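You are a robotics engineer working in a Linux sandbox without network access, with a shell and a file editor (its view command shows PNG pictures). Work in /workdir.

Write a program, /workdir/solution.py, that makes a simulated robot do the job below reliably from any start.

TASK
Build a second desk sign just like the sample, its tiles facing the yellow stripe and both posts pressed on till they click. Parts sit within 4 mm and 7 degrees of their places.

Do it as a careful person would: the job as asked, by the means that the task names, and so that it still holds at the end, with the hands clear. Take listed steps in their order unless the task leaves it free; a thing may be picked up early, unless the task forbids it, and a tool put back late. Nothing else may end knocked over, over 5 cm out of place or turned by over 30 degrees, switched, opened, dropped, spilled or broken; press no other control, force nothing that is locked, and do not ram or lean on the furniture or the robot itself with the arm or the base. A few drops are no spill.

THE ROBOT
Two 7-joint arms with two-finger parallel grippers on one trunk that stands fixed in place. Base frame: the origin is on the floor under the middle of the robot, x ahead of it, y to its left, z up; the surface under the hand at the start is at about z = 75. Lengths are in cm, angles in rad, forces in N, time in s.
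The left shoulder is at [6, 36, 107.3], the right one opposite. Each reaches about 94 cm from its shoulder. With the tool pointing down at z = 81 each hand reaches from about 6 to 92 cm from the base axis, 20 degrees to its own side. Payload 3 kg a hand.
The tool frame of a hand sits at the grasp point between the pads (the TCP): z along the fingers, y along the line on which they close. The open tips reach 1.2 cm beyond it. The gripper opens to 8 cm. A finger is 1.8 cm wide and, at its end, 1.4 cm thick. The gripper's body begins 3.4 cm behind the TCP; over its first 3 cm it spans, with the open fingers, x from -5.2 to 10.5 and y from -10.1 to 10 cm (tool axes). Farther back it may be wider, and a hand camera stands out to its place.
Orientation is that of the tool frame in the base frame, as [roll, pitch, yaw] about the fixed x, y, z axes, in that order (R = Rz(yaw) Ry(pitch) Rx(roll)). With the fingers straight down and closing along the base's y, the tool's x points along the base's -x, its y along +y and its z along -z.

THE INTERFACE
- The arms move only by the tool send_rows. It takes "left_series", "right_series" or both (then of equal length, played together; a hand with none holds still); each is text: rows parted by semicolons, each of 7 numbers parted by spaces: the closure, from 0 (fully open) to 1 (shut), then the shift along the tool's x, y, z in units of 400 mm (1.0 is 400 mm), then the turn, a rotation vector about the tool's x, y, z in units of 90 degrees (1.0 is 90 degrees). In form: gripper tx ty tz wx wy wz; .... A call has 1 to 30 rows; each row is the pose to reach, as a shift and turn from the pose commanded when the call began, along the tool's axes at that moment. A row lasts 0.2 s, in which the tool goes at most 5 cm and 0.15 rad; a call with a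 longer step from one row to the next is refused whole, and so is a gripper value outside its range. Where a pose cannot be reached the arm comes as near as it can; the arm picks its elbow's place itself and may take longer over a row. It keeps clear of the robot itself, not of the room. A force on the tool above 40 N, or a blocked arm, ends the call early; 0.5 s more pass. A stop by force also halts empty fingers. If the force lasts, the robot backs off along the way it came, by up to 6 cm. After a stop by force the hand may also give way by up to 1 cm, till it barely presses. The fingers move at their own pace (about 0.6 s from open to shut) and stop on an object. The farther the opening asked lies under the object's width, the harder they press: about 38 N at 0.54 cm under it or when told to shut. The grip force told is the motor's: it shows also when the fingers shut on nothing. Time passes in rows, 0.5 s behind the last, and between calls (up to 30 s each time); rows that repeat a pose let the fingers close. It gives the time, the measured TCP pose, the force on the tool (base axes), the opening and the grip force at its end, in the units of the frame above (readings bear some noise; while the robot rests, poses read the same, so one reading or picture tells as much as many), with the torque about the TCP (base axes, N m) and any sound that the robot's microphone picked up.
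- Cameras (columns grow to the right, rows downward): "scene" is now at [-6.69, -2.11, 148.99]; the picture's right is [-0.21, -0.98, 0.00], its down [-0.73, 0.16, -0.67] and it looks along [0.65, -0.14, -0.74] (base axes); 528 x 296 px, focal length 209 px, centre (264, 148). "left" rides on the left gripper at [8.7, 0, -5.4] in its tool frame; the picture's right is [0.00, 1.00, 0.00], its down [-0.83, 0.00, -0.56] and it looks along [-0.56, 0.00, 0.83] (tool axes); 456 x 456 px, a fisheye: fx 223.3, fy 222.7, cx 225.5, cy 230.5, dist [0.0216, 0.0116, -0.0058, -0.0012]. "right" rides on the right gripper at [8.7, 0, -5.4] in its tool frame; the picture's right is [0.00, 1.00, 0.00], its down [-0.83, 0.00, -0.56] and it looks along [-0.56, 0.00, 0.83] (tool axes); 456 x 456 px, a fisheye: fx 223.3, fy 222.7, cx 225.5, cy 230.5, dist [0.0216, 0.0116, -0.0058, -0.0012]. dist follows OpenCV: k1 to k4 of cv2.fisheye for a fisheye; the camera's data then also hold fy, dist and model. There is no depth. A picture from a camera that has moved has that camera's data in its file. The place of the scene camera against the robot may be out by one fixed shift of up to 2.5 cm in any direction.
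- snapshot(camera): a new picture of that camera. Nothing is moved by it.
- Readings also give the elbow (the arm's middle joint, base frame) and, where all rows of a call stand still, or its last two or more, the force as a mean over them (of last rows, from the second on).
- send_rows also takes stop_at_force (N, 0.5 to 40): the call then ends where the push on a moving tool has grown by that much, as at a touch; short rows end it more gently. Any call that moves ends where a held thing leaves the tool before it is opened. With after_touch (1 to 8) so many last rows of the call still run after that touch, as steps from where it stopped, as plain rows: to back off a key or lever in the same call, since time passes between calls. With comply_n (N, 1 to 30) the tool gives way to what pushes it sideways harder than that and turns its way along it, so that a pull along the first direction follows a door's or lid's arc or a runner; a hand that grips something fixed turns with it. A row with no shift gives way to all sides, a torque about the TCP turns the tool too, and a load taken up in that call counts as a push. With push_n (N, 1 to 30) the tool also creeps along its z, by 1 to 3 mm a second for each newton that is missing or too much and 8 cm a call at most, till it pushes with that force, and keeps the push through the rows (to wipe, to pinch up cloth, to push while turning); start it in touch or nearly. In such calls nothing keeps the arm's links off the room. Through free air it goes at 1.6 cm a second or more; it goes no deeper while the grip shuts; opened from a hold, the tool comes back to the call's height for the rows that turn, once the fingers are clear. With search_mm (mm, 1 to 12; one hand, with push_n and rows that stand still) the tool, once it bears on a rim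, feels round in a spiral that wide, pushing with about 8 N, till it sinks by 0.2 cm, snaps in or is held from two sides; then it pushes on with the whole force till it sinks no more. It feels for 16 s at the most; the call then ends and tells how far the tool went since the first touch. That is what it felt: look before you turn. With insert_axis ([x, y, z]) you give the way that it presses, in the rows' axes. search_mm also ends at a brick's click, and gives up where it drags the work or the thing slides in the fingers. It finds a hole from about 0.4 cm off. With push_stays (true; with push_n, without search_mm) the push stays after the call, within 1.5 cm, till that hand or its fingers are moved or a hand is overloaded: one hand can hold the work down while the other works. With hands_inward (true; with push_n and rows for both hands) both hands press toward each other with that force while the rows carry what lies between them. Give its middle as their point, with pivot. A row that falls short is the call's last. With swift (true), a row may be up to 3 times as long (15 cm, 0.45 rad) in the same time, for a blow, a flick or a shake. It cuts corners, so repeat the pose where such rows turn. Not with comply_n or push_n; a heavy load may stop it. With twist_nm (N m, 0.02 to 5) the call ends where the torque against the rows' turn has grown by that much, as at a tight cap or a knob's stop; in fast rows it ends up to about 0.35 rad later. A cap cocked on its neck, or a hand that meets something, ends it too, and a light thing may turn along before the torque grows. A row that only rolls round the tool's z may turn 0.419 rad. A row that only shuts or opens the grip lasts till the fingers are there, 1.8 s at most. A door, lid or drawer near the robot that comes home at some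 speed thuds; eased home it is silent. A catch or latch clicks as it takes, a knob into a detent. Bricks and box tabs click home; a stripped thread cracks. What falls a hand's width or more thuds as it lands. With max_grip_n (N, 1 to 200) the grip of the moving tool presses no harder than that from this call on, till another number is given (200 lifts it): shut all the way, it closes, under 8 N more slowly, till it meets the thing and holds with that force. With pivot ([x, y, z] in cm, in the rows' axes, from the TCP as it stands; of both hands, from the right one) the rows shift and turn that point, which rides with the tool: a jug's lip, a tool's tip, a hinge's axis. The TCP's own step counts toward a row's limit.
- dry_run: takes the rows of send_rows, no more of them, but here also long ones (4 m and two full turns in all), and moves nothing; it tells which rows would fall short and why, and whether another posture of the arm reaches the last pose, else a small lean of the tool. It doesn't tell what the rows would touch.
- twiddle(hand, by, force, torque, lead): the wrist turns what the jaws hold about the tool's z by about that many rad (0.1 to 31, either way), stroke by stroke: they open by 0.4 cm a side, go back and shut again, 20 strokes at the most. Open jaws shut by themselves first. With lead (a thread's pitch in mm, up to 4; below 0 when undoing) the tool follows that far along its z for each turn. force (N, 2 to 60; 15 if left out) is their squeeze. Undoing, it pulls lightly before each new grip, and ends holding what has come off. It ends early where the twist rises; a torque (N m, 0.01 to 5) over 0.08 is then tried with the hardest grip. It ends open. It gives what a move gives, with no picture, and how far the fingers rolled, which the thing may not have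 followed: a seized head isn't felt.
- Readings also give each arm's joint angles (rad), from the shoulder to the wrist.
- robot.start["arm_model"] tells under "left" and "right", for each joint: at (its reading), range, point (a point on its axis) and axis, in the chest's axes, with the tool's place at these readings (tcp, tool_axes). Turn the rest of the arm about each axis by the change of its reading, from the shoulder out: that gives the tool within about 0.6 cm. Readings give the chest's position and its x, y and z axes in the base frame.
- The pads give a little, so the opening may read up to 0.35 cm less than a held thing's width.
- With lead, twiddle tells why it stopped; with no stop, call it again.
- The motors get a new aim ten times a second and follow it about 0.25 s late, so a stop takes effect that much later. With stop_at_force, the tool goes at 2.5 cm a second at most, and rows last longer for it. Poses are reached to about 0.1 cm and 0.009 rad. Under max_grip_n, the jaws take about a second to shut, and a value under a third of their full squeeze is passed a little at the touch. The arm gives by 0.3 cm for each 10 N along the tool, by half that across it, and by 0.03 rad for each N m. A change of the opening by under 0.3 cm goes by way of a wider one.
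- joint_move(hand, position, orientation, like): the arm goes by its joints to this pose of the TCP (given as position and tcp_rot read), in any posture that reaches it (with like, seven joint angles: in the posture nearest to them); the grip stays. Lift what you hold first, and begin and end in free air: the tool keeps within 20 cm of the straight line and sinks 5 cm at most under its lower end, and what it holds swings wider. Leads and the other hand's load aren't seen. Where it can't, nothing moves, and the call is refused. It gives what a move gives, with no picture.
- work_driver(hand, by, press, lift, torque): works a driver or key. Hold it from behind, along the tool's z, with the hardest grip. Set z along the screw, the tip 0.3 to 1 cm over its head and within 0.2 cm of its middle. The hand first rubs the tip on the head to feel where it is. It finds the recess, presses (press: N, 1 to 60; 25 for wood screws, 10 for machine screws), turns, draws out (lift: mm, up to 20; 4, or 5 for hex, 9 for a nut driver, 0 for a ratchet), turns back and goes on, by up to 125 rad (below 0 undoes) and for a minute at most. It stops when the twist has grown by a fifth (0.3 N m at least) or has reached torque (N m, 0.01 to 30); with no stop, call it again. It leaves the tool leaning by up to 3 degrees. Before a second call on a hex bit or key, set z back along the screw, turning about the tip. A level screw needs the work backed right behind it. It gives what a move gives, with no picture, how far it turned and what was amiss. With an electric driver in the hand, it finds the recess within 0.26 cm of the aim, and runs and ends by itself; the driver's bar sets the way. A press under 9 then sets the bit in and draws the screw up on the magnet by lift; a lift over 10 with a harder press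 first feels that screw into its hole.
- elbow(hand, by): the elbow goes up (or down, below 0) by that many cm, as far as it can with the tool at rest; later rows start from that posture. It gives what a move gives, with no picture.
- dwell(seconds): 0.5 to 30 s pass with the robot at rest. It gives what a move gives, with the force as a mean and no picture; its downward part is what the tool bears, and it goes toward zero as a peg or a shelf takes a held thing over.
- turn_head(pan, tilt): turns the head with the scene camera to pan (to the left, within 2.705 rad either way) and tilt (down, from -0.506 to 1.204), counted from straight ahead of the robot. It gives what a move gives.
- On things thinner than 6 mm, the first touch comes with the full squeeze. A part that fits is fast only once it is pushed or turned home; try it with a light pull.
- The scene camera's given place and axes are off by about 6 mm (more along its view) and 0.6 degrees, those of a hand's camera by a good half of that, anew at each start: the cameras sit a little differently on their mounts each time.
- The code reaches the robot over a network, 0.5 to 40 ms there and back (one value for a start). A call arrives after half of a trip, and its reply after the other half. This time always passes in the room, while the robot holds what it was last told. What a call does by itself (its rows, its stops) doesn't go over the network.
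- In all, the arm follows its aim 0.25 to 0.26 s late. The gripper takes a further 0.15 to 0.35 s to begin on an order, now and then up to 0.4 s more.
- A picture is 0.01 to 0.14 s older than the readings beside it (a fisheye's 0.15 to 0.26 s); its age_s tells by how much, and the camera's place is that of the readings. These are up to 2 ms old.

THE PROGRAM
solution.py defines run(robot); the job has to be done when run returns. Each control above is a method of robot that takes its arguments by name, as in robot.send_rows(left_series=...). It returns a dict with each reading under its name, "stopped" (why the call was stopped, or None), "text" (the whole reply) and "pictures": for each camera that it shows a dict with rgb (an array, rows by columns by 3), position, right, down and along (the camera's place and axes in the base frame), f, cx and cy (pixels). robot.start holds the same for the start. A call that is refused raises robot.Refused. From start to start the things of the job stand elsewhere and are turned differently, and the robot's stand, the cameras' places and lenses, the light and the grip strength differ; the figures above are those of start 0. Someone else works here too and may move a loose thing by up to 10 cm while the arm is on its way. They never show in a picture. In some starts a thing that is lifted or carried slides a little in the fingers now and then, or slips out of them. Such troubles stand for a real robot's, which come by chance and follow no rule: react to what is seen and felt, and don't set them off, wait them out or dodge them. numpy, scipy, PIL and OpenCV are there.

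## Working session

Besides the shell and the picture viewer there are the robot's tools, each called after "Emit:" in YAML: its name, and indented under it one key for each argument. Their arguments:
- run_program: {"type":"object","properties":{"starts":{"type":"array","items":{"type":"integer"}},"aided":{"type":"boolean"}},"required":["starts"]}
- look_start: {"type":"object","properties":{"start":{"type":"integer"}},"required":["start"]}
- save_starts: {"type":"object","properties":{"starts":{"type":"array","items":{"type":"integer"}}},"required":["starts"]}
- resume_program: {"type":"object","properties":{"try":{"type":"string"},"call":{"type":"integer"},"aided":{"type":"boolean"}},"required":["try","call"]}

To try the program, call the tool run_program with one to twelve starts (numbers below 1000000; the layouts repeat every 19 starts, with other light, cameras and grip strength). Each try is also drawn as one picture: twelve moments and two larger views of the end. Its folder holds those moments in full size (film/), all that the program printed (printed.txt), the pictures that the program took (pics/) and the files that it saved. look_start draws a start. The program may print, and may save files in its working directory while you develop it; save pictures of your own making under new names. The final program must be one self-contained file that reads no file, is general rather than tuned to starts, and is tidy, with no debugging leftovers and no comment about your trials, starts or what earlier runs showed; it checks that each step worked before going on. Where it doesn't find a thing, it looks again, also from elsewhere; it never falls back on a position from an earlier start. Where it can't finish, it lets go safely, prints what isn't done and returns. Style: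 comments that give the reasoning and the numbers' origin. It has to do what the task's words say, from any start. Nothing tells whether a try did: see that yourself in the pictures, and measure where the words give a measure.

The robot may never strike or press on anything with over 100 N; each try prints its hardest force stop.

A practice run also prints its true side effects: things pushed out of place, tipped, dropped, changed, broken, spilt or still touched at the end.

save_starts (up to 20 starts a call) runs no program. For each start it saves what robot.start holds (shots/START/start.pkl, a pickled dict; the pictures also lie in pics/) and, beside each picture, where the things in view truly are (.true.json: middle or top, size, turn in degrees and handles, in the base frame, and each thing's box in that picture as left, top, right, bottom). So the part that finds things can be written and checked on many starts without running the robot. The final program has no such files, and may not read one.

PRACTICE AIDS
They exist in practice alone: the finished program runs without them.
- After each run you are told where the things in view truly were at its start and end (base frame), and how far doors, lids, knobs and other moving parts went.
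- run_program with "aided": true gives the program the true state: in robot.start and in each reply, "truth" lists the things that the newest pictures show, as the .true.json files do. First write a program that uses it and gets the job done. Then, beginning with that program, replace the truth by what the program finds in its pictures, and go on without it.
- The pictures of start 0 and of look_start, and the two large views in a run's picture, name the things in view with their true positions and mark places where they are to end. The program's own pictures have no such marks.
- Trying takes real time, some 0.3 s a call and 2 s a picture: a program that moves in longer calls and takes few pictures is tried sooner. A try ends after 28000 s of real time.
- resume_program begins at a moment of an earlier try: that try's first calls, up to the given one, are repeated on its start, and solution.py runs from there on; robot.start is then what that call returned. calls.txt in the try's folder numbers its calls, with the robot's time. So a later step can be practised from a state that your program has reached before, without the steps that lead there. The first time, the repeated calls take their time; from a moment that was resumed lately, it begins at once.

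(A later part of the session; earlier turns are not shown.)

```bash
cd /workdir/dev; cat m4_find.py
```

```text
# --------------------------------------------------------------------------
# The foot. Its frame lies on the desk under its middle: x along the slot, to the right
# for one who reads the sign, and y away from the stripe.
# --------------------------------------------------------------------------

STRIPE = np.array([0.0, -2.17, 1.0])
STUD_X = 9.9
LEVEL_FREEDOM = np.array([2.0, 2.0, 0.0, 0.0, 0.0, 0.1])


def stripe_outlines(eye):
    lines = loop(STRIPE + np.array([[-9.98, 0.68, 0], [9.98, 0.68, 0], [9.98, -0.68, 0], [-9.98, -0.68, 0]]))
    # From behind, the ridge hides the stripe's inner edge. The short ends get more points.
    hidden = eye[1] > -1.2 + 0.2 * (eye[2] - 2)
    return [Outline("yellow", lines[2:3] if hidden else lines[::2], 0.6), Outline("yellow", lines[1::2], 0.25)]


def find_stripes(views):
    """Poses of the feet whose yellow stripes (20 x 1.4 cm) show at nearly full length."""
    plan, guesses = Plan(WORK_LOW, WORK_HIGH, 0.2), []
    for view in views:
        # The stripe's yellow is about 0.85, that of wood 0.4.
        yellow, seen = view.sample(view.shades["yellow"], plan.at(DESK + 1))
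        yellow = seen & (yellow > 0.55)
        labels, count = ndimage.label(yellow)
        for i in range(count):
            xy = plan.xy[labels == i + 1]
            if len(xy) < 60:
                continue
            # Lettering cuts the stripe in two, so take in all the yellow on this piece's line.
            for _ in range(2):
                way = np.linalg.svd(xy - xy.mean(0), full_matrices=False)[2][0]
                off = plan.xy[yellow] - xy.mean(0)
                xy = plan.xy[yellow][(np.abs(off @ way) < 16) & (np.abs(off @ [way[1], -way[0]]) < 1.1)]
            along = xy @ way
            if 17 < np.ptp(along) < 22 and 0.4 < len(xy) * plan.cell ** 2 / np.ptp(along) < 1.9:
                middle = xy.mean(0) + way * ((along.min() + along.max()) / 2 - along.mean())
                guesses.append((abs(np.ptp(along) - 20) + gap(view.camera.p, middle) / 20, middle, bearing(way)))
    feet = []
    for _, middle, yaw in sorted(guesses, key=first):
        if all(gap(foot.out(STRIPE), middle) > 4 for foot in feet):
            sides = either_side(Pose.level([*middle, DESK + 1], yaw) * Pose(-STRIPE))
            feet.append(max(sides, key=lambda foot: ridge_evidence(views, foot)))
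    return feet


def either_side(foot):
    """The two feet that would have their stripe in the same place."""
    return foot, foot * Pose.level(2 * STRIPE * FLAT, np.pi)


def turned_like(foot, before):
    """A foot that was only pushed aside still faces about the same way."""
    return max(either_side(foot), key=lambda side: side.R[:, 0] @ before.R[:, 0])


def ridge_evidence(views, foot):
    """How much lengthwise pattern there is where this pose has the ridge, its slot and any
    tiles; on the stripe's other side there is plain desk."""
    x, y = np.meshgrid(np.arange(-8.5, 9), np.arange(-0.9, 1.6, 0.1), indexing="ij")
    points, evidence = foot.out(np.dstack([x, y, 0 * x + 2])), []
    for view in views:
        values, seen = view.sample(view.shades["metal"], points)
        if seen.all(1).sum() > 6 and gap(view.camera.p, foot.p) < 32:
            across = np.median(values[seen.all(1)], axis=0)
            evidence.append(min(np.abs(np.diff(across)).sum(), 1.0) + 2 * max(0, 0.6 - across.mean()))
    return np.mean(evidence or [0])


def tiles_stand_in(views, foot):
    """How dark the four tile places of a foot look (0 for desk, 0.7 for tiles)."""
    x, z = np.meshgrid(np.arange(-8.5, 9), [2.8, 4.0, 5.2])
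    points = foot.out(np.dstack([x, 0 * x, z]))
    facing = [view for view in views if abs(unit(foot.into(view.camera.p))[1]) > 0.35]
    return np.nanmean(np.r_[mean_over(facing or views, lambda view: view.shades["dark"], points).ravel(), 0])


# --------------------------------------------------------------------------
# Posts and tiles: dark convex bodies. A post's frame is in the middle of its black body,
# z toward the pin. A tile's is in its middle, with the foot's axes once it is in place.
# --------------------------------------------------------------------------

HALF = {"post": np.array([0.8, 0.8, 1.8]), "tile": np.array([2.2, 0.4, 2.8]), "rail": np.array([11.2, 1.1, 0.8])}
BODY = {"post": np.r_[ring(1.8 * EZ, 0.8), ring(-1.8 * EZ, 0.8)], "tile": corners(-HALF["tile"], HALF["tile"]),
        "rail": corners(-HALF["rail"], HALF["rail"]), "foot": corners((-11.2, -3.2, 0), (11.2, 3.2, 1))}
BOARD = 1.2  # the height of the post board, and of the tile holder's floor

# Points that must look dark: on a tile, those clear of its print and of the holder's slot.
CORE = {"post": np.array([[x, y, z] for x, y in ((0.4, 0), (-0.4, 0), (0, 0.4), (0, -0.4)) for z in (-1.3, 0, 1.3)]),
        "tile": np.array([[x, 0, z] for x in (-1.8, 1.8) for z in (-1.4, 0, 1.2, 2.3)] + [[-0.6, 0, 2.3], [0.6, 0, 2.3]])}
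RIM = {"post": np.r_[ring(EZ, 1.5, 6), ring(-EZ, 1.5, 6), [2.9 * EZ, -2.9 * EZ]],
       "tile": np.array([[x, y, z] for x in (-1.5, 1.5) for y in (-1.2, 1.2) for z in (-1, 2)]
                        + [[x, 0, z] for x in (-2.9, 2.9) for z in (-1, 0.5, 2)] + [[x, 0, 3.5] for x in (-1.5, 1.5)])}


class Part:
    def __init__(self, kind, pose, score=1.0):
        self.kind, self.pose, self.score = kind, pose, score
        self.print_ = self.seat = None  # for a tile: its print, and the seat that this calls for

    @property
    def upright(self):
        return self.pose.R[2, 2] > 0.97

    @property
    def bottom(self):
        return self.pose.out(BODY[self.kind])[:, 2].min()

    def resting(self, floor=0.0):
        """The pose on a level floor, with that side down which is most nearly down now."""
        up = self.pose.R[:, np.abs(self.pose.R[2]).argmax()]
        R = righting(up * np.sign(up[2])) @ self.pose.R
        return Pose(self.pose.p * FLAT + (DESK + floor - (BODY[self.kind] @ R[2]).min()) * EZ, R)

    def fit_at_rest(self, views, freedom, reaches):
        """Fit the pose. Height and tilt are what pictures tell worst, so a part that rests on the
        desk or the board within 3.5 mm is taken to do so exactly."""
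        def at_rest():
            body = BODY[self.kind]
            return next((pose for pose in (self.resting(0), self.resting(BOARD))
                         if np.abs(pose.out(body) - self.pose.out(body))[:, 2].max() < 0.35), None)

        # A post or a tile that stands cannot lean.
        if self.kind == "rail" or not (self.upright and at_rest()):
            self.pose, reaches = fit(views, self.pose, self.outlines, freedom, reaches), reaches[-2:]
        pose = at_rest()
        if pose:
            up = np.abs(pose.R[2]).round()
            self.pose = fit(views, pose, self.outlines, np.r_[1 - up, max(freedom[3:]) * up], reaches)

    def overlaps(self, other):
        """Whether two dark parts would share their space, so that only one of them is real."""
        return any((np.abs(a.pose.into(b.pose.out(CORE[b.kind]))) < HALF[a.kind] + 0.25).all(1).any()
                   or np.linalg.norm(a.pose.p - b.pose.p) < 1.4 for a, b in ((self, other), (other, self)))

    def outlines(self, eye):
        if self.kind == "tile" and self.upright and 0.5 < self.bottom - DESK < 1.7:
            # It stands in a slot, which hides its lowest centimetre.
            lines = silhouette(np.maximum(BODY["tile"], [-9, -9, -1.6]), eye)
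            return [Outline("dark", [(a, b) for a, b in lines if max(a[2], b[2]) > 0])]
        return [Outline("dark", silhouette(BODY[self.kind], eye))]

    def refine(self, views, reaches=(6, 4, 2.5, 1.5)):
        """Fit the pose anew; the score tells how well the outline and the dark inside agree."""
        views = nearest(views, self.pose.p, 6)
        if len(views) < 2:
            self.score = 0.0
            return self
        self.fit_at_rest(views, [1, 1, 1, 0.25, 0.25, 0.25], reaches)
        inside = np.nan_to_num(mean_over(views, lambda view: view.black, self.pose.out(CORE[self.kind]))).mean()
        self.score = support(views, self.pose, self.outlines) * min(1, inside / 0.8) ** 2
        self.score *= 1 if -0.35 < self.bottom - DESK < 2.5 else 0.5
        return self


def nearest(views, point, count):
    """The closest views that have a point in sight."""
    showing = [view for view in views if view.sees(view.project(point))]
    return sorted(showing, key=lambda view: np.linalg.norm(view.camera.p - point))[:count]


# How a part may rest: its axes, the height of what it rests on, and into how many steps half
# a turn about the vertical is parted for the first guess. One that fell may lean on something.
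ON_SIDE = turn(np.pi / 2 * EY)
IN_HOLDER = [(np.eye(3), BOARD, 24)]
RESTS = {"post": [(R, floor, count) for R, count in ((np.eye(3), 1), (turn(np.pi / 2 * EX), 8)) for floor in (0, BOARD)],
         "tile": IN_HOLDER + [(np.eye(3), 0, 24), (ON_SIDE, 0, 24)] + [(turn(np.pi / 2 * EX), floor, 12) for floor in (0, BOARD, 2.2)]}
LEANING = {kind: [(turn(np.radians(tilt) * EX) @ R, floor, 12) for tilt in (30, 65, 115, 150) for R in edges for floor in (0, BOARD)]
           for kind, edges in (("post", [np.eye(3)]), ("tile", [np.eye(3), ON_SIDE]))}


def find_dark_parts(views, kind, rests, low, high, allowed):
    """Posts or tiles in a region, the best first. Space that looks dark from all sides gives
    first guesses; each is then fitted to the pictures and must earn its score there."""
    plan, levels = Plan(low, high, 0.3), np.arange(DESK - 1.2, DESK + 8.5, 0.4)
    hull = np.array([np.nan_to_num(mean_over(views, lambda view: view.black, plan.at(z), 2)) if z > DESK
                     else np.zeros(plan.shape) for z in levels]) ** 2
    seeds = plan.at(0)[(hull.max(0) > 0.5) & allowed(plan.xy)]

    def darkness(points):
        level = np.clip(np.rint((points[:, 2] - levels[0]) / 0.4).astype(int), 0, len(levels) - 1)
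        return hull[(level, *plan.cells(seeds[:, None] + points))].mean(1)

    guesses = []
    for R, floor, count in rests:
        rest = Pose((DESK + floor + np.abs(R[2]) @ HALF[kind]) * EZ, R)
        poses = [Pose.level(0 * EZ, yaw) * rest for yaw in np.arange(count) * np.pi / count]
        merit = np.array([darkness(pose.out(CORE[kind])) - 0.7 * darkness(pose.out(RIM[kind])) for pose in poses])
        taken = []
        for i in np.argsort(-merit.max(0)):
            if merit[:, i].max() < 0.3:
                break
            if all(gap(seeds[i], other) > 1.5 for other in taken):
                taken.append(seeds[i])
                guesses.append((merit[:, i].max(), Pose(seeds[i]) * poses[merit[:, i].argmax()]))
    guesses.sort(key=first, reverse=True)
    parts = []
    for part in sorted((Part(kind, pose).refine(views) for _, pose in guesses[:80]), key=lambda part: -part.score):
        if part.score > 0.3 and not any(part.overlaps(other) for other in parts):
            parts.append(part)
    return parts


def pin_up(views, post):
    """Turn a lying post's frame so that z points at the end with the pin. The middle of that end
    shows the light pin (0.4 or more), the middle of the other one a black hole (0.2)."""
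    lightness = {1: [], -1: []}
    for view in nearest(views, post.pose.p, 6):
        eye = unit(post.pose.into(view.camera.p))
        end = 1 if eye[2] > 0 else -1
        # Points on the axis that have the end face behind them. Wood in front of it is reddish.
        out = 1.8 + np.linspace(0, 0.5, 5) * min(1.5, abs(eye[2]) / np.hypot(*eye[:2]))
        red, green, _ = view.sample(view.rgb, post.pose.out(end * out[:, None] * EZ))[0].T
        if abs(eye[2]) > 0.25 and (red - green).max() < 0.07:
            lightness[end].append(green.max())
    if np.median(lightness[-1] or [0.38]) > np.median(lightness[1] or [0.38]):
        post.pose = post.pose.nudged([0, 0, 0, np.pi, 0, 0])
    return lightness


# --------------------------------------------------------------------------
# The print on the tiles
# --------------------------------------------------------------------------

PLACES = (-6.75, -2.25, 2.25, 6.75)  # along the 18 cm slot
SEATED = 3.8                         # height of a tile's middle in the foot

# A grid over the print, 1 mm fine, from the underline to above the figures.
FACE = np.array([[[x, -0.4, z] for x in np.arange(-20, 21) / 10] for z in np.arange(22, -21, -1) / 10])
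HALF_TURNS = [Pose(0 * EZ, turn(np.pi * axis)) for axis in (0 * EZ, EZ, EY, EX)]


def faces(views, pose):
    """The front of a tile as the two views that resolve it best show it. White and yellow
    print are both light in red."""
    shown = []
    for view in views:
        uv = view.project(pose.out(FACE))
        if pose.into(view.camera.p)[1] < -2 and view.sees(uv[8:]).all():
            stretch = np.linalg.svd([uv[0, -1] - uv[0, 0], uv[-1, 0] - uv[0, 0]])[1][1]
            shown.append((stretch, cv2.GaussianBlur(1 - pick_up(view.shades["dark"], uv), (0, 0), 1.0)))
    shown.sort(key=first, reverse=True)
    return [face for stretch, face in shown[:2] if stretch > max(10, 0.7 * shown[0][0])]


def likeness(these, those, top):
    """The best correlation of two sets of faces, allowing a shift of 3 mm. Rows above `top`
    are left out."""
    return max([cv2.matchTemplate(a[top - 3:], b[top:-3, 3:-3], cv2.TM_CCOEFF_NORMED).max()
                for a in these for b in those if a.std() > 0.04] or [0])


def facing_front(views, pose, print_, top=3):
    """Of the four ways to lay a frame in a tile, the one that shows this print upright."""
    scored = [(likeness(faces(views, pose * flip), print_, top), pose * flip) for flip in HALF_TURNS]
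    return max(scored, key=first)


def match_tiles(views, sample, tiles):
    """The tile for each place of the sample, from left to right, and how well it matches. The
    chosen tiles' frames are turned to have the print in front."""
    # The sample's rail hides its tiles from 1 cm above their middle (row 12) upward.
    prints = [faces(views, sample * Pose([x, 0, SEATED])) for x in PLACES]
    scores = np.array([[[likeness(faces(views, tile.pose * flip), print_, 12) for flip in HALF_TURNS[:2]]
                        for tile in tiles] for print_ in prints])
    matches = []
    for place, i in zip(*linear_sum_assignment(-scores.max(2))):
        tiles[i].pose = tiles[i].pose * HALF_TURNS[scores[place, i].argmax()]
        matches.append((tiles[i], scores[place, i].max()))
    return matches


# --------------------------------------------------------------------------
# The rail. Its frame is in its middle, x along it, z along its two holes.
# --------------------------------------------------------------------------

class Rail(Part):
    def __init__(self, pose):
        super().__init__("rail", pose)

    def outlines(self, eye):
        """The long edges, the short ones and the holes of the faces that are turned to the eye."""
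        half, lines = HALF["rail"], [[], [], []]
        for a, b in ((a, b) for a in BODY["rail"] for b in BODY["rail"] if np.sum(a != b) == 1 and np.all(a <= b)):
            # A face seen at a grazing angle is too narrow to show two edges.
            if np.any((a == b) & (eye * np.sign(a) - half > 0.15 * np.linalg.norm(eye - (a + b) / 2 * [0, 1, 1]))):
                lines[int(a[0] == b[0])].append((a, b))
        top = np.sign(eye[2])
        for x in (-STUD_X, STUD_X):
            hole = np.array([x, 0, top * half[2]])
            if top * unit(eye - hole)[2] > 0.3:
                lines[2] += loop(ring(hole, 0.4, 12)[::int(top)])
        return [Outline(shade, group, spacing)
                for shade, group, spacing in zip(("metal", "metal", "dark"), lines, (0.8, 0.3, 1)) if group]

    def refine(self, views, reaches=(5, 3, 2, 1.5)):
        views = nearest(views, self.pose.p, 6)
        if len(views) < 2:
            self.score = 0.0
            return self
        self.fit_at_rest(views, [1, 1, 1, 0.02, 0.08, 0.08], reaches)
        # The ends and the holes tell the rail from other long edges, so each group counts alike.
        groups = [support(views, self.pose, lambda eye: self.outlines(eye)[i:i + 1]) for i in range(3)]
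        # It may lie on anything up to the sign's tiles, whose top is at 6.6 cm.
        self.score = np.mean(groups) * (1 if -0.35 < self.bottom - DESK < 7 else 0.5)
        return self


def groove_evidence(views, pose):
    """Lengthwise bands on the rail's +z face, in the view that faces it best. The groove makes
    them; the plain face only shades off evenly."""
    x, y = np.meshgrid(np.arange(-8, 8.1, 0.5), np.linspace(-0.8, 0.8, 17), indexing="ij")
    points, best = pose.out(np.dstack([x, y, 0 * x + HALF["rail"][2]])), (0, None)
    for view in views:
        values, seen = view.sample(view.shades["metal"], points)
        eye = pose.into(view.camera.p)
        if seen.all(1).sum() > 12:
            across = np.median(values[seen.all(1)], axis=0)
            bands = np.std(across - np.polyval(np.polyfit(y[0], across, 2), y[0])) / across.mean()
            best = max(best, (eye[2] / (eye @ eye), bands), key=first)
    return best[1]


def find_rails(views, low, high, allowed):
    """Rails in a region, the best first. A guess is two long parallel edges with grey between."""
    plan, guesses = Plan(low, high, 0.2), []
    for top in (1.6, 2.3, 2.9, 3.6):
        points, edges, grey, count = plan.at(DESK + top), 0, 0, 0
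        for view in views:
            rgb, seen = view.sample(view.rgb, points)
            seen = seen & (np.linalg.norm(points - view.camera.p, axis=-1) < 48)
            slope = np.gradient(rgb[..., 1])
            # With its angle doubled, a slope points the same way whichever side is lighter.
            slope = (slope[0] + 1j * slope[1]) ** 2
            edges = edges + seen * slope / (np.abs(slope) + 0.025 ** 2)
            grey = grey + seen * ((np.ptp(rgb, axis=-1) < 0.2) & (rgb[..., 1] > 0.5))
            count = count + seen
        edges, grey = edges / (count + 1), grey / np.maximum(count, 1) * allowed(plan.xy)
        size = int(np.hypot(*plan.shape))
        for yaw in np.radians(np.arange(0, 180, 2)):
            # Look at the plan turned so that this direction runs down its rows.
            M = turn(yaw * EZ)[1::-1, 1::-1]
            M = np.c_[M, np.array(plan.shape[::-1]) / 2 - M @ [size / 2, size / 2]]
            layers = np.dstack([(-edges * np.exp(-2j * yaw)).real, grey]).astype(np.float32)
            layers = cv2.blur(cv2.warpAffine(layers, M, (size, size), flags=cv2.WARP_INVERSE_MAP + cv2.INTER_LINEAR), (1, 111))
            for reach, R in ((5.5, np.eye(3)), (4, turn(np.pi / 2 * EX))):
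                rim = [np.roll(layers[..., 0], -int(np.floor(k * reach)), axis=1) for k in (1, -1)]
                merit = (np.minimum(*rim) + 0.25 * sum(rim)) * layers[..., 1] ** 2
                z = DESK + top - np.abs(R[2]) @ HALF["rail"]
                # The best two of each direction, as the foot or a board may run the same way.
                for _ in range(2 * int(z > DESK + 0.7)):
                    row, column = np.unravel_index(merit.argmax(), merit.shape)
                    xy = plan.low + plan.cell * (M @ [column, row, 1])[::-1]
                    guesses.append((merit.max(), Pose.level([*xy, z], yaw) * Pose(0 * EZ, R)))
                    merit[max(0, row - 80):row + 80, max(0, column - 15):column + 15] = 0
    tried = []
    for _, pose in sorted(guesses, key=first, reverse=True):
        if len(tried) < 36 and sum(gap(pose.p, other.p) < 4 for other in tried) < 10:
            tried.append(pose)
    return sorted((Rail(pose).refine(views) for pose in tried), key=lambda rail: -rail.score)
```

```bash
cd /workdir/dev; cat m5_room.py m6_work.py
```

```text
# --------------------------------------------------------------------------
# Keeping clear of things
# --------------------------------------------------------------------------

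# Each thing as boxes in its own frame. The sample bears a card, up to 10.4 cm.
FLANGE = ((-11.2, -3.2, 0), (11.2, 3.2, 1))
BOXES = {"post": [((-0.7, -0.7, -1.8), (0.7, 0.7, 1.8)), ((-0.35, -0.35, 1.8), (0.35, 0.35, 3.7))],
         "tile": [(-HALF["tile"], HALF["tile"])],
         "rail": [(-HALF["rail"], HALF["rail"])],
         "foot": [FLANGE, ((-11.2, -1.2, 0), (11.2, 1.2, 2)),
                  *[((x - 0.35, -0.35, 0), (x + 0.35, 0.35, 3)) for x in (-STUD_X, STUD_X)]],
         "bump": [((-0.9, -0.7, -1), (0.9, 0.7, 0))],
         "sample": [FLANGE, ((-11.2, -1.2, 0), (11.2, 1.2, 7.5)), ((-7, -0.6, 0), (7, 0.6, 10.4))]}


def lattice(low, high, spacing=1.3):
    """Points that fill a box."""
    axes = [np.linspace(a, b, int(np.ceil((b - a) / spacing)) + 1) for a, b in zip(low, high)]
    return np.stack(np.meshgrid(*axes), -1).reshape(-1, 3)


BULK = {kind: np.concatenate([lattice(*box) for box in boxes]) for kind, boxes in BOXES.items()}

# The hand behind its fingers, in the tool frame, measured in pictures of it and grown by 2 mm:
# the body, a box on one side, the camera and its bracket on the other, and the wrist.
HAND = np.concatenate([lattice((-2.4, -10.1, -3.3), (2.4, 10.1, -3.3)), lattice((-2.4, -10.1, -11), (2.4, 10.1, -7), 4),
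                       lattice((-5.3, -1.8, -8.3), (-2.9, 1.8, -4.5), 1.9), lattice((2.4, -2, -6.2), (11.1, 2, -6.2)),
                       lattice((7.3, -2, -5.1), (9.7, 2, -5.1)), lattice((11.1, -2, -8.6), (11.1, 2, -7.4)),
                       lattice((-4.5, -4.5, -14), (4.5, 4.5, -11), 3), lattice((-6.5, -6.5, -32), (6.5, 6.5, -18), 4.5)])


def hand_points(opening):
    """The hand with its fingers, which spread toward their roots."""
    finger = np.array([[x, opening / 2 + y, z] for x in (-0.9, 0, 0.9)
                       for y, z in ((0, 1.2), (0.7, 1.2), (1.4, 1.2), (1.6, -0.8), (2.4, -2), (3.3, -3.3))])
    return np.concatenate([HAND, finger, finger * [1, -1, 1]])


def filled(mask):
    """A mask's convex hull."""
    return cv2.fillConvexPoly(np.zeros(mask.shape, np.uint8), cv2.convexHull(cv2.findNonZero(mask.astype(np.uint8))), 1) > 0


class Room:
    """How high things stand on the desk. The job's parts are drawn in from their shapes; all
    else is what the pictures show that is not plain desk."""

    def __init__(self, views, sample, parts):
        self.plan = plan = Plan(WORK_LOW, WORK_HIGH, 0.25)

        def agreed(image_of, z):
            images = {view: image_of(view).astype(np.float32) for view in views}
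            return np.nan_to_num(mean_over(views, images.get, plan.at(DESK + z), 2)) > 0.7

        # Wood (the board, the holder) and patterned things (a tape roll, cables) are low.
        striped = self.draw(np.zeros(plan.shape), [part for part in parts if part.kind in ("foot", "sample")]) > 0
        wood = agreed(lambda view: view.rgb[..., 0] > 1.4 * view.rgb[..., 2], BOARD) & ~striped
        labels, count = ndimage.label(ndimage.binary_closing(wood, iterations=8))
        for i in range(count):
            wood |= filled(labels == i + 1)
        rough = agreed(lambda view: cv2.morphologyEx(view.shades["metal"], cv2.MORPH_GRADIENT, np.ones((5, 5))) > 0.15, 0.6)
        # Dark or blue things are as high as they look so from all sides, counted from the desk up.
        height, standing = BOARD * (wood | ndimage.binary_opening(rough, iterations=2)), True
        for z in np.arange(1.0, 10):
            standing &= agreed(lambda view: (view.black > 0) | (view.rgb[..., 2] > 1.5 * view.rgb[..., 0]), z)
            height[standing] = z + 1
        drawn = ndimage.maximum_filter(self.draw(np.zeros(plan.shape), parts), 17) > 0
        # Between the things that lie on the desk there is desk, and so there is next to them
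        # as far as it is as light as the desk. In front of them, dark is the floor or the robot.
        x, y = plan.xy[..., 0], plan.xy[..., 1]
        span = filled(drawn | wood & (y > sample.p[1]))
        light = agreed(lambda view: np.abs(view.shades["metal"] - 1.05) < 0.2, 0)
        self.desk = ndimage.binary_erosion(span | light & ndimage.binary_dilation(span, iterations=32), iterations=8)
        self.inland = ndimage.distance_transform_edt(self.desk) * plan.cell
        self.fixed = DESK + np.where(drawn | (x < x[span].min() + 3), BOARD * wood, height)
        # A grey screen, 20 cm high, parts this desk from the next; it shows too little to be
        # measured, so the corner to the right of the sample is left alone altogether.
        self.fixed[(x > sample.p[0] - 22) & (y < sample.p[1] - 14.5)] = DESK + 20

    def draw(self, heights, parts, margin=0.0):
        for part in parts:
            for box in BOXES[part.kind]:
                points = part.pose.out(corners(*box))
                shadow = np.zeros(heights.shape, np.uint8)
                cv2.fillConvexPoly(shadow, cv2.convexHull(np.c_[self.plan.cells(points)[::-1]].astype(np.int32)), 1)
                heights[shadow > 0] = np.maximum(heights[shadow > 0], points[:, 2].max() + margin)
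        return heights

    def relief(self, parts):
        return Relief(self, self.draw(self.fixed.copy(), parts, 0.1))


class Relief:
    """The room's heights with a given set of parts in it, widened by three safety margins."""

    MARGINS = (1.5, 0.5, 0.0)

    def __init__(self, room, heights):
        self.room, self.plan = room, room.plan
        discs = [cv2.getStructuringElement(cv2.MORPH_ELLIPSE, (2 * round(m / room.plan.cell) + 1,) * 2) for m in self.MARGINS]
        self.widened = [cv2.dilate(heights, disc) for disc in discs]

    def lift(self, points, margin=0):
        """How far the points would have to rise to be above everything."""
        return (self.widened[margin][self.plan.cells(points)] - points[:, 2]).max()

    def tightness(self, points):
        """0 where the points are clear by the widest margin, and so on; 3 where they aren't."""
        return next((i for i in range(3) if self.lift(points, i) <= 0.01), 3)

    def bare(self, kind, pose):
        """Whether a part would stand on nothing but desk, with room around it."""
        points = pose.out(BULK[kind]) * FLAT + DESK * EZ
        return self.lift(points) <= 0 and self.room.desk[self.plan.cells(points)].all()


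# --------------------------------------------------------------------------
# Ways to take hold of a part
# --------------------------------------------------------------------------

class Grip:
    """A stance at a part, the part's width between the pads there, and a cost for whatever
    makes it less sure than a plain grip from above. With no width, shut fingers just touch it."""

    def __init__(self, part, stance, width, cost=0.0, spare=1.8):
        self.stance, self.width, self.cost = stance, width, cost + 3 * abs(stance.pitch) + (spare < 1.5)
        self.part, self.origin, self.opening = part, part.pose, min(8.0, width + spare)
        self.held = squared(part.kind, stance.inverse() * part.pose) if width else stance.inverse() * part.pose

    def stance_for(self, pose):
        return Stance.of(pose * self.held.inverse())


def squared(kind, held):
    """A part's pose in the tool frame once the pads have centred it and lie flat on it."""
    across = held.R[:, np.abs(held.R[1]).argmax()]
    if kind == "post" and abs(held.R[1, 2]) < 0.7:
        across = unit(EY - held.R[1, 2] * held.R[:, 2])
    return Pose(held.p * [1, 0, 1], turn(np.cross(across * np.sign(across[1]), EY)) @ held.R)


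# Fingertips reach 1.2 cm beyond the TCP and are 1.8 cm wide.
def tip_depth(pitch):
    return 1.2 * np.cos(pitch) + 0.9 * abs(np.sin(pitch))


LEANS = (0.0, -0.17, 0.17, -0.33, 0.33)  # leaning gains reach, or room for the hand's body


def grips_from_above(part):
    p, R, grips = part.pose.p, part.pose.R, []
    if part.kind == "post" and part.upright:
        # Pads on the upper half of the body; higher still, the hand clears the tiles.
        return [Grip(part, Stance(p + up * EZ, yaw, lean), 1.6, cost) for up, cost in ((1.0, 0), (1.6, 1.5))
                for yaw in np.radians(np.arange(0, 360, 15)) for lean in LEANS + (-0.6,)]
    if part.kind == "tile" and part.upright:
        # The top 2.6 cm, so that the hand passes over the posts and the other tiles.
        return [Grip(part, Stance(p + 1.4 * EZ, part.pose.yaw + flip, lean), 0.8)
                for flip in (0, np.pi) for lean in LEANS]
    if part.kind == "foot":
        # The ridge near its middle, for the foot weighs 11 N.
        return [Grip(part, Stance(part.pose.out([x, 0, 1.15 + tip_depth(lean)]), part.pose.yaw + flip, lean), 2.4, abs(x))
                for x in (0, -1, 1) for flip in (0, np.pi) for lean in LEANS]
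    half = HALF[part.kind]
    if part.kind == "post":
        # Lying: across the body, or from the bottom to the pin's end.
        way = unit(R[:, 2] * FLAT)
        across = np.cross(EZ, way)
        holds = [(p + x * way, across, 1.6, abs(x)) for x in (0, -0.9, 0.9)]
        holds += [(p + 0.95 * way + y * across, way, 5.5, 2 + abs(y)) for y in (0, -0.5, 0.5)]
    elif part.kind == "tile":
        a, b = np.argsort(np.abs(R[2]))[:2]
        holds = [(p + x * R[:, j], R[:, i], 2 * half[i], abs(x)) for i, j in ((a, b), (b, a))
                 for x in np.array([0, -0.6, 0.6]) * half[j]]
    else:
        i = 1 + np.abs(R[2, 1:]).argmin()
        # The farther out it is held, the more the rail's weight tries to turn it in the pads.
        holds = [(p + x * R[:, 0], R[:, i], 2 * half[i], x * x / 5) for x in np.arange(-7, 7.1)]
    thick = 0.8 if part.kind == "post" else half[np.abs(R[2]).argmax()]
    for at, across, width, cost in holds:
        # The tips go 1.3 cm down the part's sides, or to 1.5 mm above what it lies on.
        for depth, extra in ((min(1.3, 2 * thick - 0.15), 0), (min(0.8, thick + 0.1), 2.5))[:1 + (part.kind == "rail")]:
            for flip in (-np.pi / 2, np.pi / 2):
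                # A steep lean takes the hand's body past the end of a tall neighbour.
                for lean in LEANS + (0.6, 0.85):
                    stance = Stance(at + (thick - depth + tip_depth(lean)) * EZ, bearing(across) + flip, lean)
                    grips += [Grip(part, stance, width, cost + extra, spare) for spare in (1.8, 0.9)]
    return grips


def grips_to_raise(part, rise):
    """Grips for standing a part up, so that its level axis `rise` points up. The hand leans
    over that end by 50 degrees, which just keeps it off the desk, and ends leaning by 40 the
    other way, which just keeps the camera off it."""
    p, way = part.pose.p, unit(rise * FLAT)
    half = np.abs(part.pose.R.T @ np.c_[rise, np.cross(EZ, way), EZ]).argmax(0)
    length, width, thick = (1.8, 0.8, 0.8) if part.kind == "post" else HALF["tile"][half]
    end = p + (1.5 if part.kind == "post" else length - 1.1) * rise
    tips = max(0.12 - thick, thick - 2.4)
    return [Grip(part, Stance(end + (tips + tip_depth(lean)) * EZ, bearing(way), lean), 2 * width, -2.6, spare)
            for lean in (0.87,) for spare in (1.8, 1.0)]


class Move:
    """A plan: this hand takes this grip and brings the part to the target, in the way `how`."""

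    def __init__(self, hand, grip, target, cost, how):
        self.hand, self.grip, self.target, self.cost, self.how = hand, grip, target, cost, how


def cheapest(moves):
    return min(filter(None, moves), key=lambda move: move.cost, default=None)


def best_move(hands, relief, grips, targets, how="put", worst=2):
    """The cheapest way for one of the hands to take a part with one of the grips and put it at
    one of the targets (pairs of cost and pose), clear of everything and within reach."""
    def strain(stance, opening):
        tight = relief.tightness(stance.out(hand_points(opening)))
        return (0, 1.5, 5, np.inf)[tight] if tight <= worst else np.inf

    def effort(hand, stance):
        # A middling wrist and a bent elbow leave room for looking and for corrections.
        slack = hand.slack(stance)
        return 4 * max(0, 0.7 - slack) + 2 * max(0, 0.35 - slack) ** 0.5 if slack > 0.12 else np.inf

    best = Move(None, None, None, np.inf, how)
    for cost, grip in sorted(((grip.cost + strain(grip.stance, grip.opening), grip) for grip in grips), key=first):
        for hand in hands:
            taking = cost + 0.8 * hand.parked + effort(hand, grip.stance) if cost < best.cost - 0.2 else np.inf
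            for extra, target in targets:
                if not taking + extra < best.cost - 0.2:
                    continue
                stance = grip.stance_for(target)
                total = taking + extra + strain(stance, grip.width + 1.0)
                total += 0.3 * abs(hand.near_yaw(stance.p, stance.facing) - hand.near_yaw(grip.stance.p, grip.stance.facing))
                total += effort(hand, stance) if total < best.cost else 0
                if total < best.cost:
                    best = Move(hand, grip, target, total, how)
    return best if best.hand else None


# --------------------------------------------------------------------------
# Looking at parts and handling them
# --------------------------------------------------------------------------

SURE = {"post": 0.5, "tile": 0.4, "rail": 0.5}  # the least score of a part that is really there
MIDDLE = (60, 3)                                # where both hands work with ease


class Bench:
    """The two hands and what is known about the things on the desk."""

    def __init__(self, robot):
        self.robot = robot
        self.hands = [Hand(robot, "left"), Hand(robot, "right")]
        self.room = self.foot = self.sample = None
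        self.loose = []    # posts, tiles and the rail, as long as they lie about
        self.mounted = {}  # seat name: the part there, with its pose in the foot's frame
        self.bumps = []    # places where a fingertip met something that the pictures didn't tell

    def parts(self):
        return [self.sample, self.foot, *self.bumps, *[part for part in self.loose if part.score],
                *[Part(part.kind, self.foot.pose * part.pose) for part in self.mounted.values()]]

    def relief(self, without=None):
        held = [hand.load.part for hand in self.hands if hand.load]
        return self.room.relief([part for part in self.parts() if part is not without and part not in held])

    def rise_needed(self, hand, relief, stance):
        """How far a stance must be raised for the hand and its load to pass freely. An empty
        hand stays above any loose part, wherever someone may have put it. A load goes low, so
        that a fall does little harm, but with room to slide by 2 cm."""
        if hand.load is None:
            points = stance.out(hand_points(8 * (1 - hand.closure)))
            return max(relief.lift(points) + 1.2, DESK + 8 - points[:, 2].min())
        return max(relief.lift(stance.out(hand_points(hand.load.width))) + 1.5,
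                   relief.lift((stance * hand.load.held).out(BULK[hand.load.part.kind])) + 2.6)

    def travel(self, hand, goal):
        """Go up as far as the way requires and across, to the stance or as near above it as is
        free. The other hand makes room first."""
        for other in self.hands:
            if other is not hand:
                self.park(other)
        self.cross(hand, goal)

    def cross(self, hand, goal):
        start, relief = hand.stance, self.relief()
        goal = Stance(goal.p, hand.near_yaw(goal.p, goal.facing), goal.pitch)
        inward, routes = unit((hand.shoulder - (start.p + goal.p) / 2) * FLAT), []
        # A leaning hand that turns takes the wrist round a wide arc; near full stretch it draws in for that.
        for bend in (0, 4, 8, 14):
            stops = [start, start.moved(bend * inward), goal.moved(bend * inward), goal]
            way = [a.toward(b, t) for a, b in zip(stops, stops[1:])
                   for t in np.linspace(0, 1, 2 + int(gap(a.p, b.p) / 2 + 8 * abs(b.facing - a.facing)))]
            needs = [s.p[2] + self.rise_needed(hand, relief, s) for s in way]
            stops = [s.at_height(max(*needs, s.p[2])) for s in stops] + [goal.at_height(max(needs[-1], goal.p[2]))]
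            routes.append((sum(not hand.reaches(s.at_height(max(*needs, s.p[2])), 0.05) for s in way), stops))
            if routes[-1][0] == 0:
                break
        for stance in min(routes, key=first)[1]:
            step = hand.stance.inverse() * stance
            if np.linalg.norm(step.p) + 30 * np.linalg.norm(turn_of(step.R)) > 0.3 or hand.closure != hand.ordered:
                hand.move(stance if hand.reaches(stance, 0) else hand.within_reach(stance) or stance)

    def park(self, hand):
        rest = Stance(REST * [1, hand.side, 1], 0)
        if not hand.parked:
            self.cross(hand, rest) if self.room else hand.move(rest)
            if hand.twisted:
                hand.untwist()
        hand.parked = True

    def look_from(self, hand, stances):
        views = []
        for stance in filter(None, map(hand.within_reach, stances)):
            self.travel(hand, stance)
            views.append(hand.look())
        return views

    def nearest_hand(self, point):
        return min(self.hands, key=lambda hand: gap(hand.shoulder, point))

    def look_around(self, hand, point):
        """Four views of a point on the desk from all sides, in the order of the wrist's turn."""
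        azimuth, stances = bearing(point - hand.shoulder), []
        for yaw, pitch, ahead in ((1.3, 0, 3), (0, -0.35, -3), (-1.3, 0, 3), (-2.7, 0.2, 4)):
            yaw = azimuth + yaw * hand.side
            stances.append(Stance(point * FLAT + (DESK + 14) * EZ + ahead * heading(yaw), yaw, pitch))
        hand.closure = 0.0
        return self.look_from(hand, stances)

    def look_both_ways(self, hand, point, line):
        return self.look_from(hand, [aimed_at(point, bearing(way), 17, 0.8) for way in (line, -line)])

    def look_at_sign(self, sign, facing, again):
        """Two views that look in under a sign's rail, as close as the arm gets; each time from
        somewhat different places."""
        hand, stances = self.nearest_hand(sign.p), []
        for x, off in zip((-3, 2), np.random.default_rng(again).uniform(-1, 1, (2, 2)) * (again > 0)):
            aims = [aimed_at(sign.out([x + 2 * off[0], 0, SEATED]), facing + 0.3 * off[1], distance, dip)
                    for distance, dip in ((21, 0.62), (24, 0.55), (27, 0.5), (31, 0.45))]
            stances.append(next(filter(hand.reaches, aims), aims[0]))
        hand.closure = 0.0
        return self.look_from(hand, stances)

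    def search(self, views, kind, around, radius, without=None):
        """Parts of a kind that aren't known yet (or are `without`), within a radius of a point."""
        known = [part for part in self.parts() if part.kind in RESTS and part is not without]

        def allowed(xy):
            points = np.dstack([xy, np.zeros(xy.shape[:2])])
            x, y, _ = np.moveaxis(self.sample.pose.into(points), -1, 0)
            # Behind the sample and the screen, what they hide looks like them from all sides.
            past = self.sample.pose.p[:2] - xy
            free = ((np.abs(x) > 14) | (y < -3.2)) & ((past[..., 1] < 16) | (past[..., 0] > 18) & (kind == "rail" or bool(without)))
            taken = [part.pose.out(x * EX * (part.kind == "tile")) for part in known for x in (-1.3, 0, 1.3)]
            if kind == "rail":
                free &= (np.abs(self.foot.pose.into(points)[..., :2]) > [11, 3.3]).any(-1) | (radius < 20)
            return np.all([free, np.linalg.norm(xy - around[:2], axis=-1) < radius]
                          + [np.linalg.norm(xy - p[:2], axis=-1) > 1.2 for p in taken if kind != "rail"], axis=0)

        margin = radius + (12 if kind == "rail" else 4)
        low = np.maximum(around[:2] - margin, WORK_LOW)
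        high = np.maximum(np.minimum(around[:2] + margin, (self.sample.pose.p[0] + 8, WORK_HIGH[1])), low + 5)
        if kind == "rail":
            return find_rails(views, low, high, allowed)
        # At first the tiles stand in the holder, and nothing leans.
        rests = RESTS[kind] + LEANING[kind] if without else RESTS[kind] if kind == "post" else IN_HOLDER
        return [part for part in find_dark_parts(views, kind, rests, low, high, allowed)
                if not any(part.overlaps(other) for other in known)]

    def inspect(self, hand, part, stance):
        """Measure a part from both sides and from above, just before it is taken."""
        if hand.twisted:
            self.park(hand)
        hand.closure = 0.3
        across, p = stance.R[:, 1], part.pose.p
        over = Stance(p + 7.5 * EZ, stance.facing, min(stance.pitch, 0))
        views = self.look_from(hand, [over.moved(d * across) for d in (-7, 7, 0)])
        if part.kind == "post" and not part.upright:
            # Its two ends are told apart by their faces.
            views += self.look_both_ways(hand, p, part.pose.R[:, 2])
        part.refine(views)
        if part.kind in RESTS and part.score < 0.85:
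            # From afar, the way in which it rests may have been mistaken.
            for other in self.search(views, part.kind, p, 2.5, part):
                if other.score > part.score + 0.1 + 0.1 * part.upright and gap(other.pose.p, p) < 3:
                    part.pose, part.score = other.pose, other.score
        if part.score < SURE[part.kind]:
            part.score = 0.0
            raise Trouble(f"a {part.kind} is not where it was seen")
        return views

    def locate_foot(self, views):
        """Fit the foot anew; where it has been moved, find it again. Returns whether that worked."""
        def confirmed(guess):
            pose = fit(views, guess, stripe_outlines, LEVEL_FREEDOM)
            # The long edges alone would pass a foot that was moved along itself.
            long_edges, ends = (support(views, pose, lambda eye: stripe_outlines(eye)[i:i + 1]) for i in (0, 1))
            if long_edges > 0.5 and ends > 0.35:
                self.foot.pose = pose
                return True

        before = self.foot.pose
        self.foot.score = float(confirmed(before) or any(confirmed(turned_like(pose, before)) for pose in find_stripes(views)
                                                         if gap(pose.p, before.p) < min(14, 2 * gap(pose.p, self.sample.pose.p))))
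        return self.foot.score

    def look_at_foot(self, hand, stance):
        """Two views from the stripe's side, which between them show both of its ends, with the hand
        turned as in a stance. A small load stays close to the foot, where there is sure to be desk
        under it; the rail would hide the stripe from there."""
        load = hand.load
        aside, high = (7.5, 12) if not load else (10, 10.5) if load.part.kind == "rail" else (4.5, 12)
        for y in (-aside, -aside - 4):
            places = sorted((self.foot.pose.out([x, y, high]) for x in (-4, 4)), key=lambda p: gap(p, hand.stance.p))
            views = self.look_from(hand, [Stance(p, stance.facing, min(0, stance.pitch)) for p in places])
            if self.locate_foot([view.without(view.tool.out(load.held.out(BULK[load.part.kind]))) if load else view for view in views]):
                return views
        raise Trouble("the foot is not where it was seen")

    def pick(self, move):
        """Lower the open fingers around a part, feeling their way past its top, and lift it."""
        hand, grip = move.hand, move.grip
        part, stance = grip.part, grip.stance
        hand.closure = 1 - grip.opening / 8
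        self.travel(hand, stance)
        hand.settle(stance.at_height(part.pose.out(BULK[part.kind])[:, 2].max() + 0.5 + tip_depth(stance.pitch)))
        if not hand.move(stance, pace=0.3, guard=4):
            hand.settle(stance)
        elif hand.stance.p[2] < stance.p[2] + 0.4:
            hand.shift(0.1 * EZ)
        else:
            # There is a peg or a ledge under one of the fingers; the next grip keeps off both places.
            tips = hand.stance.out([[0, side * (grip.opening / 2 + 0.7), 0] for side in (-1, 1)])
            self.bumps += [Part("bump", Pose.level(tip - tip_depth(stance.pitch) * EZ, stance.facing)) for tip in tips]
            raise Trouble("the fingers met something on their way down")
        grip.held = squared(part.kind, hand.measured().inverse() * part.pose)
        # The pads give, so the opening reads up to 3.5 mm under the part's width.
        if not -0.4 < hand.set_opening(0) - grip.width < 0.25:
            hand.set_opening(grip.opening)
            raise Trouble(f"the fingers did not close on the {part.kind} as they should")
        hand.load, self.bumps = grip, []
        hand.shift(1.5 * EZ, pace=0.6)

    def let_go(self, hand):
        width, hand.load = hand.load.width, None
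        hand.set_opening(width + 1.0)
        hand.shift(3 * EZ, pace=1.0)

    def put_down(self, hand, target):
        """Set the load on the desk. It may have slid either way, so it goes down by touch."""
        part, stance = hand.load.part, hand.load.stance_for(target)
        self.travel(hand, stance)
        if not hand.move(stance.at_height(DESK), pace=0.25, guard=3):
            raise Trouble(f"the {part.kind} met no desk to rest on")
        part.pose = target
        self.let_go(hand)

    def spots(self, part, R, relief):
        """Bare places where a part may rest with the axes R, turned any way about the vertical.
        The best lie near it, within easy reach of both hands, apart from tall things, and so far
        from the desk's edge that nothing bounces off."""
        rest = Part(part.kind, Pose(0 * EZ, R)).resting()
        apart = ndimage.distance_transform_edt(relief.widened[2] < DESK + 2.5) * relief.plan.cell
        spots = []
        for yaw in np.radians(np.arange(0, 360, 30)):
            free = []
            for x, y in np.mgrid[40:83:2.5, -35:36:2.5].reshape(2, -1).T:
                pose = Pose.level([x, y, 0], yaw) * rest
                if relief.bare(part.kind, pose):
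                    cells = relief.plan.cells(pose.out(BULK[part.kind]))
                    crowded, exposed = max(0, 11 - apart[cells].min()), max(0, 12 - self.room.inland[cells].min())
                    free.append((gap(pose.p, MIDDLE) / 12 + gap(pose.p, part.pose.p) / 20 + crowded / 2 + exposed / 2, pose))
            # Neighbours are much alike, so of the best ones those are kept that lie apart.
            kept = []
            for cost, pose in sorted(free, key=first):
                if len(kept) < 20 and all(gap(pose.p, other.p) > 3 for _, other in kept):
                    kept.append((cost, pose))
            spots += kept
        spots.sort(key=first)
        return [(cost - spots[0][0], pose) for cost, pose in spots]
```

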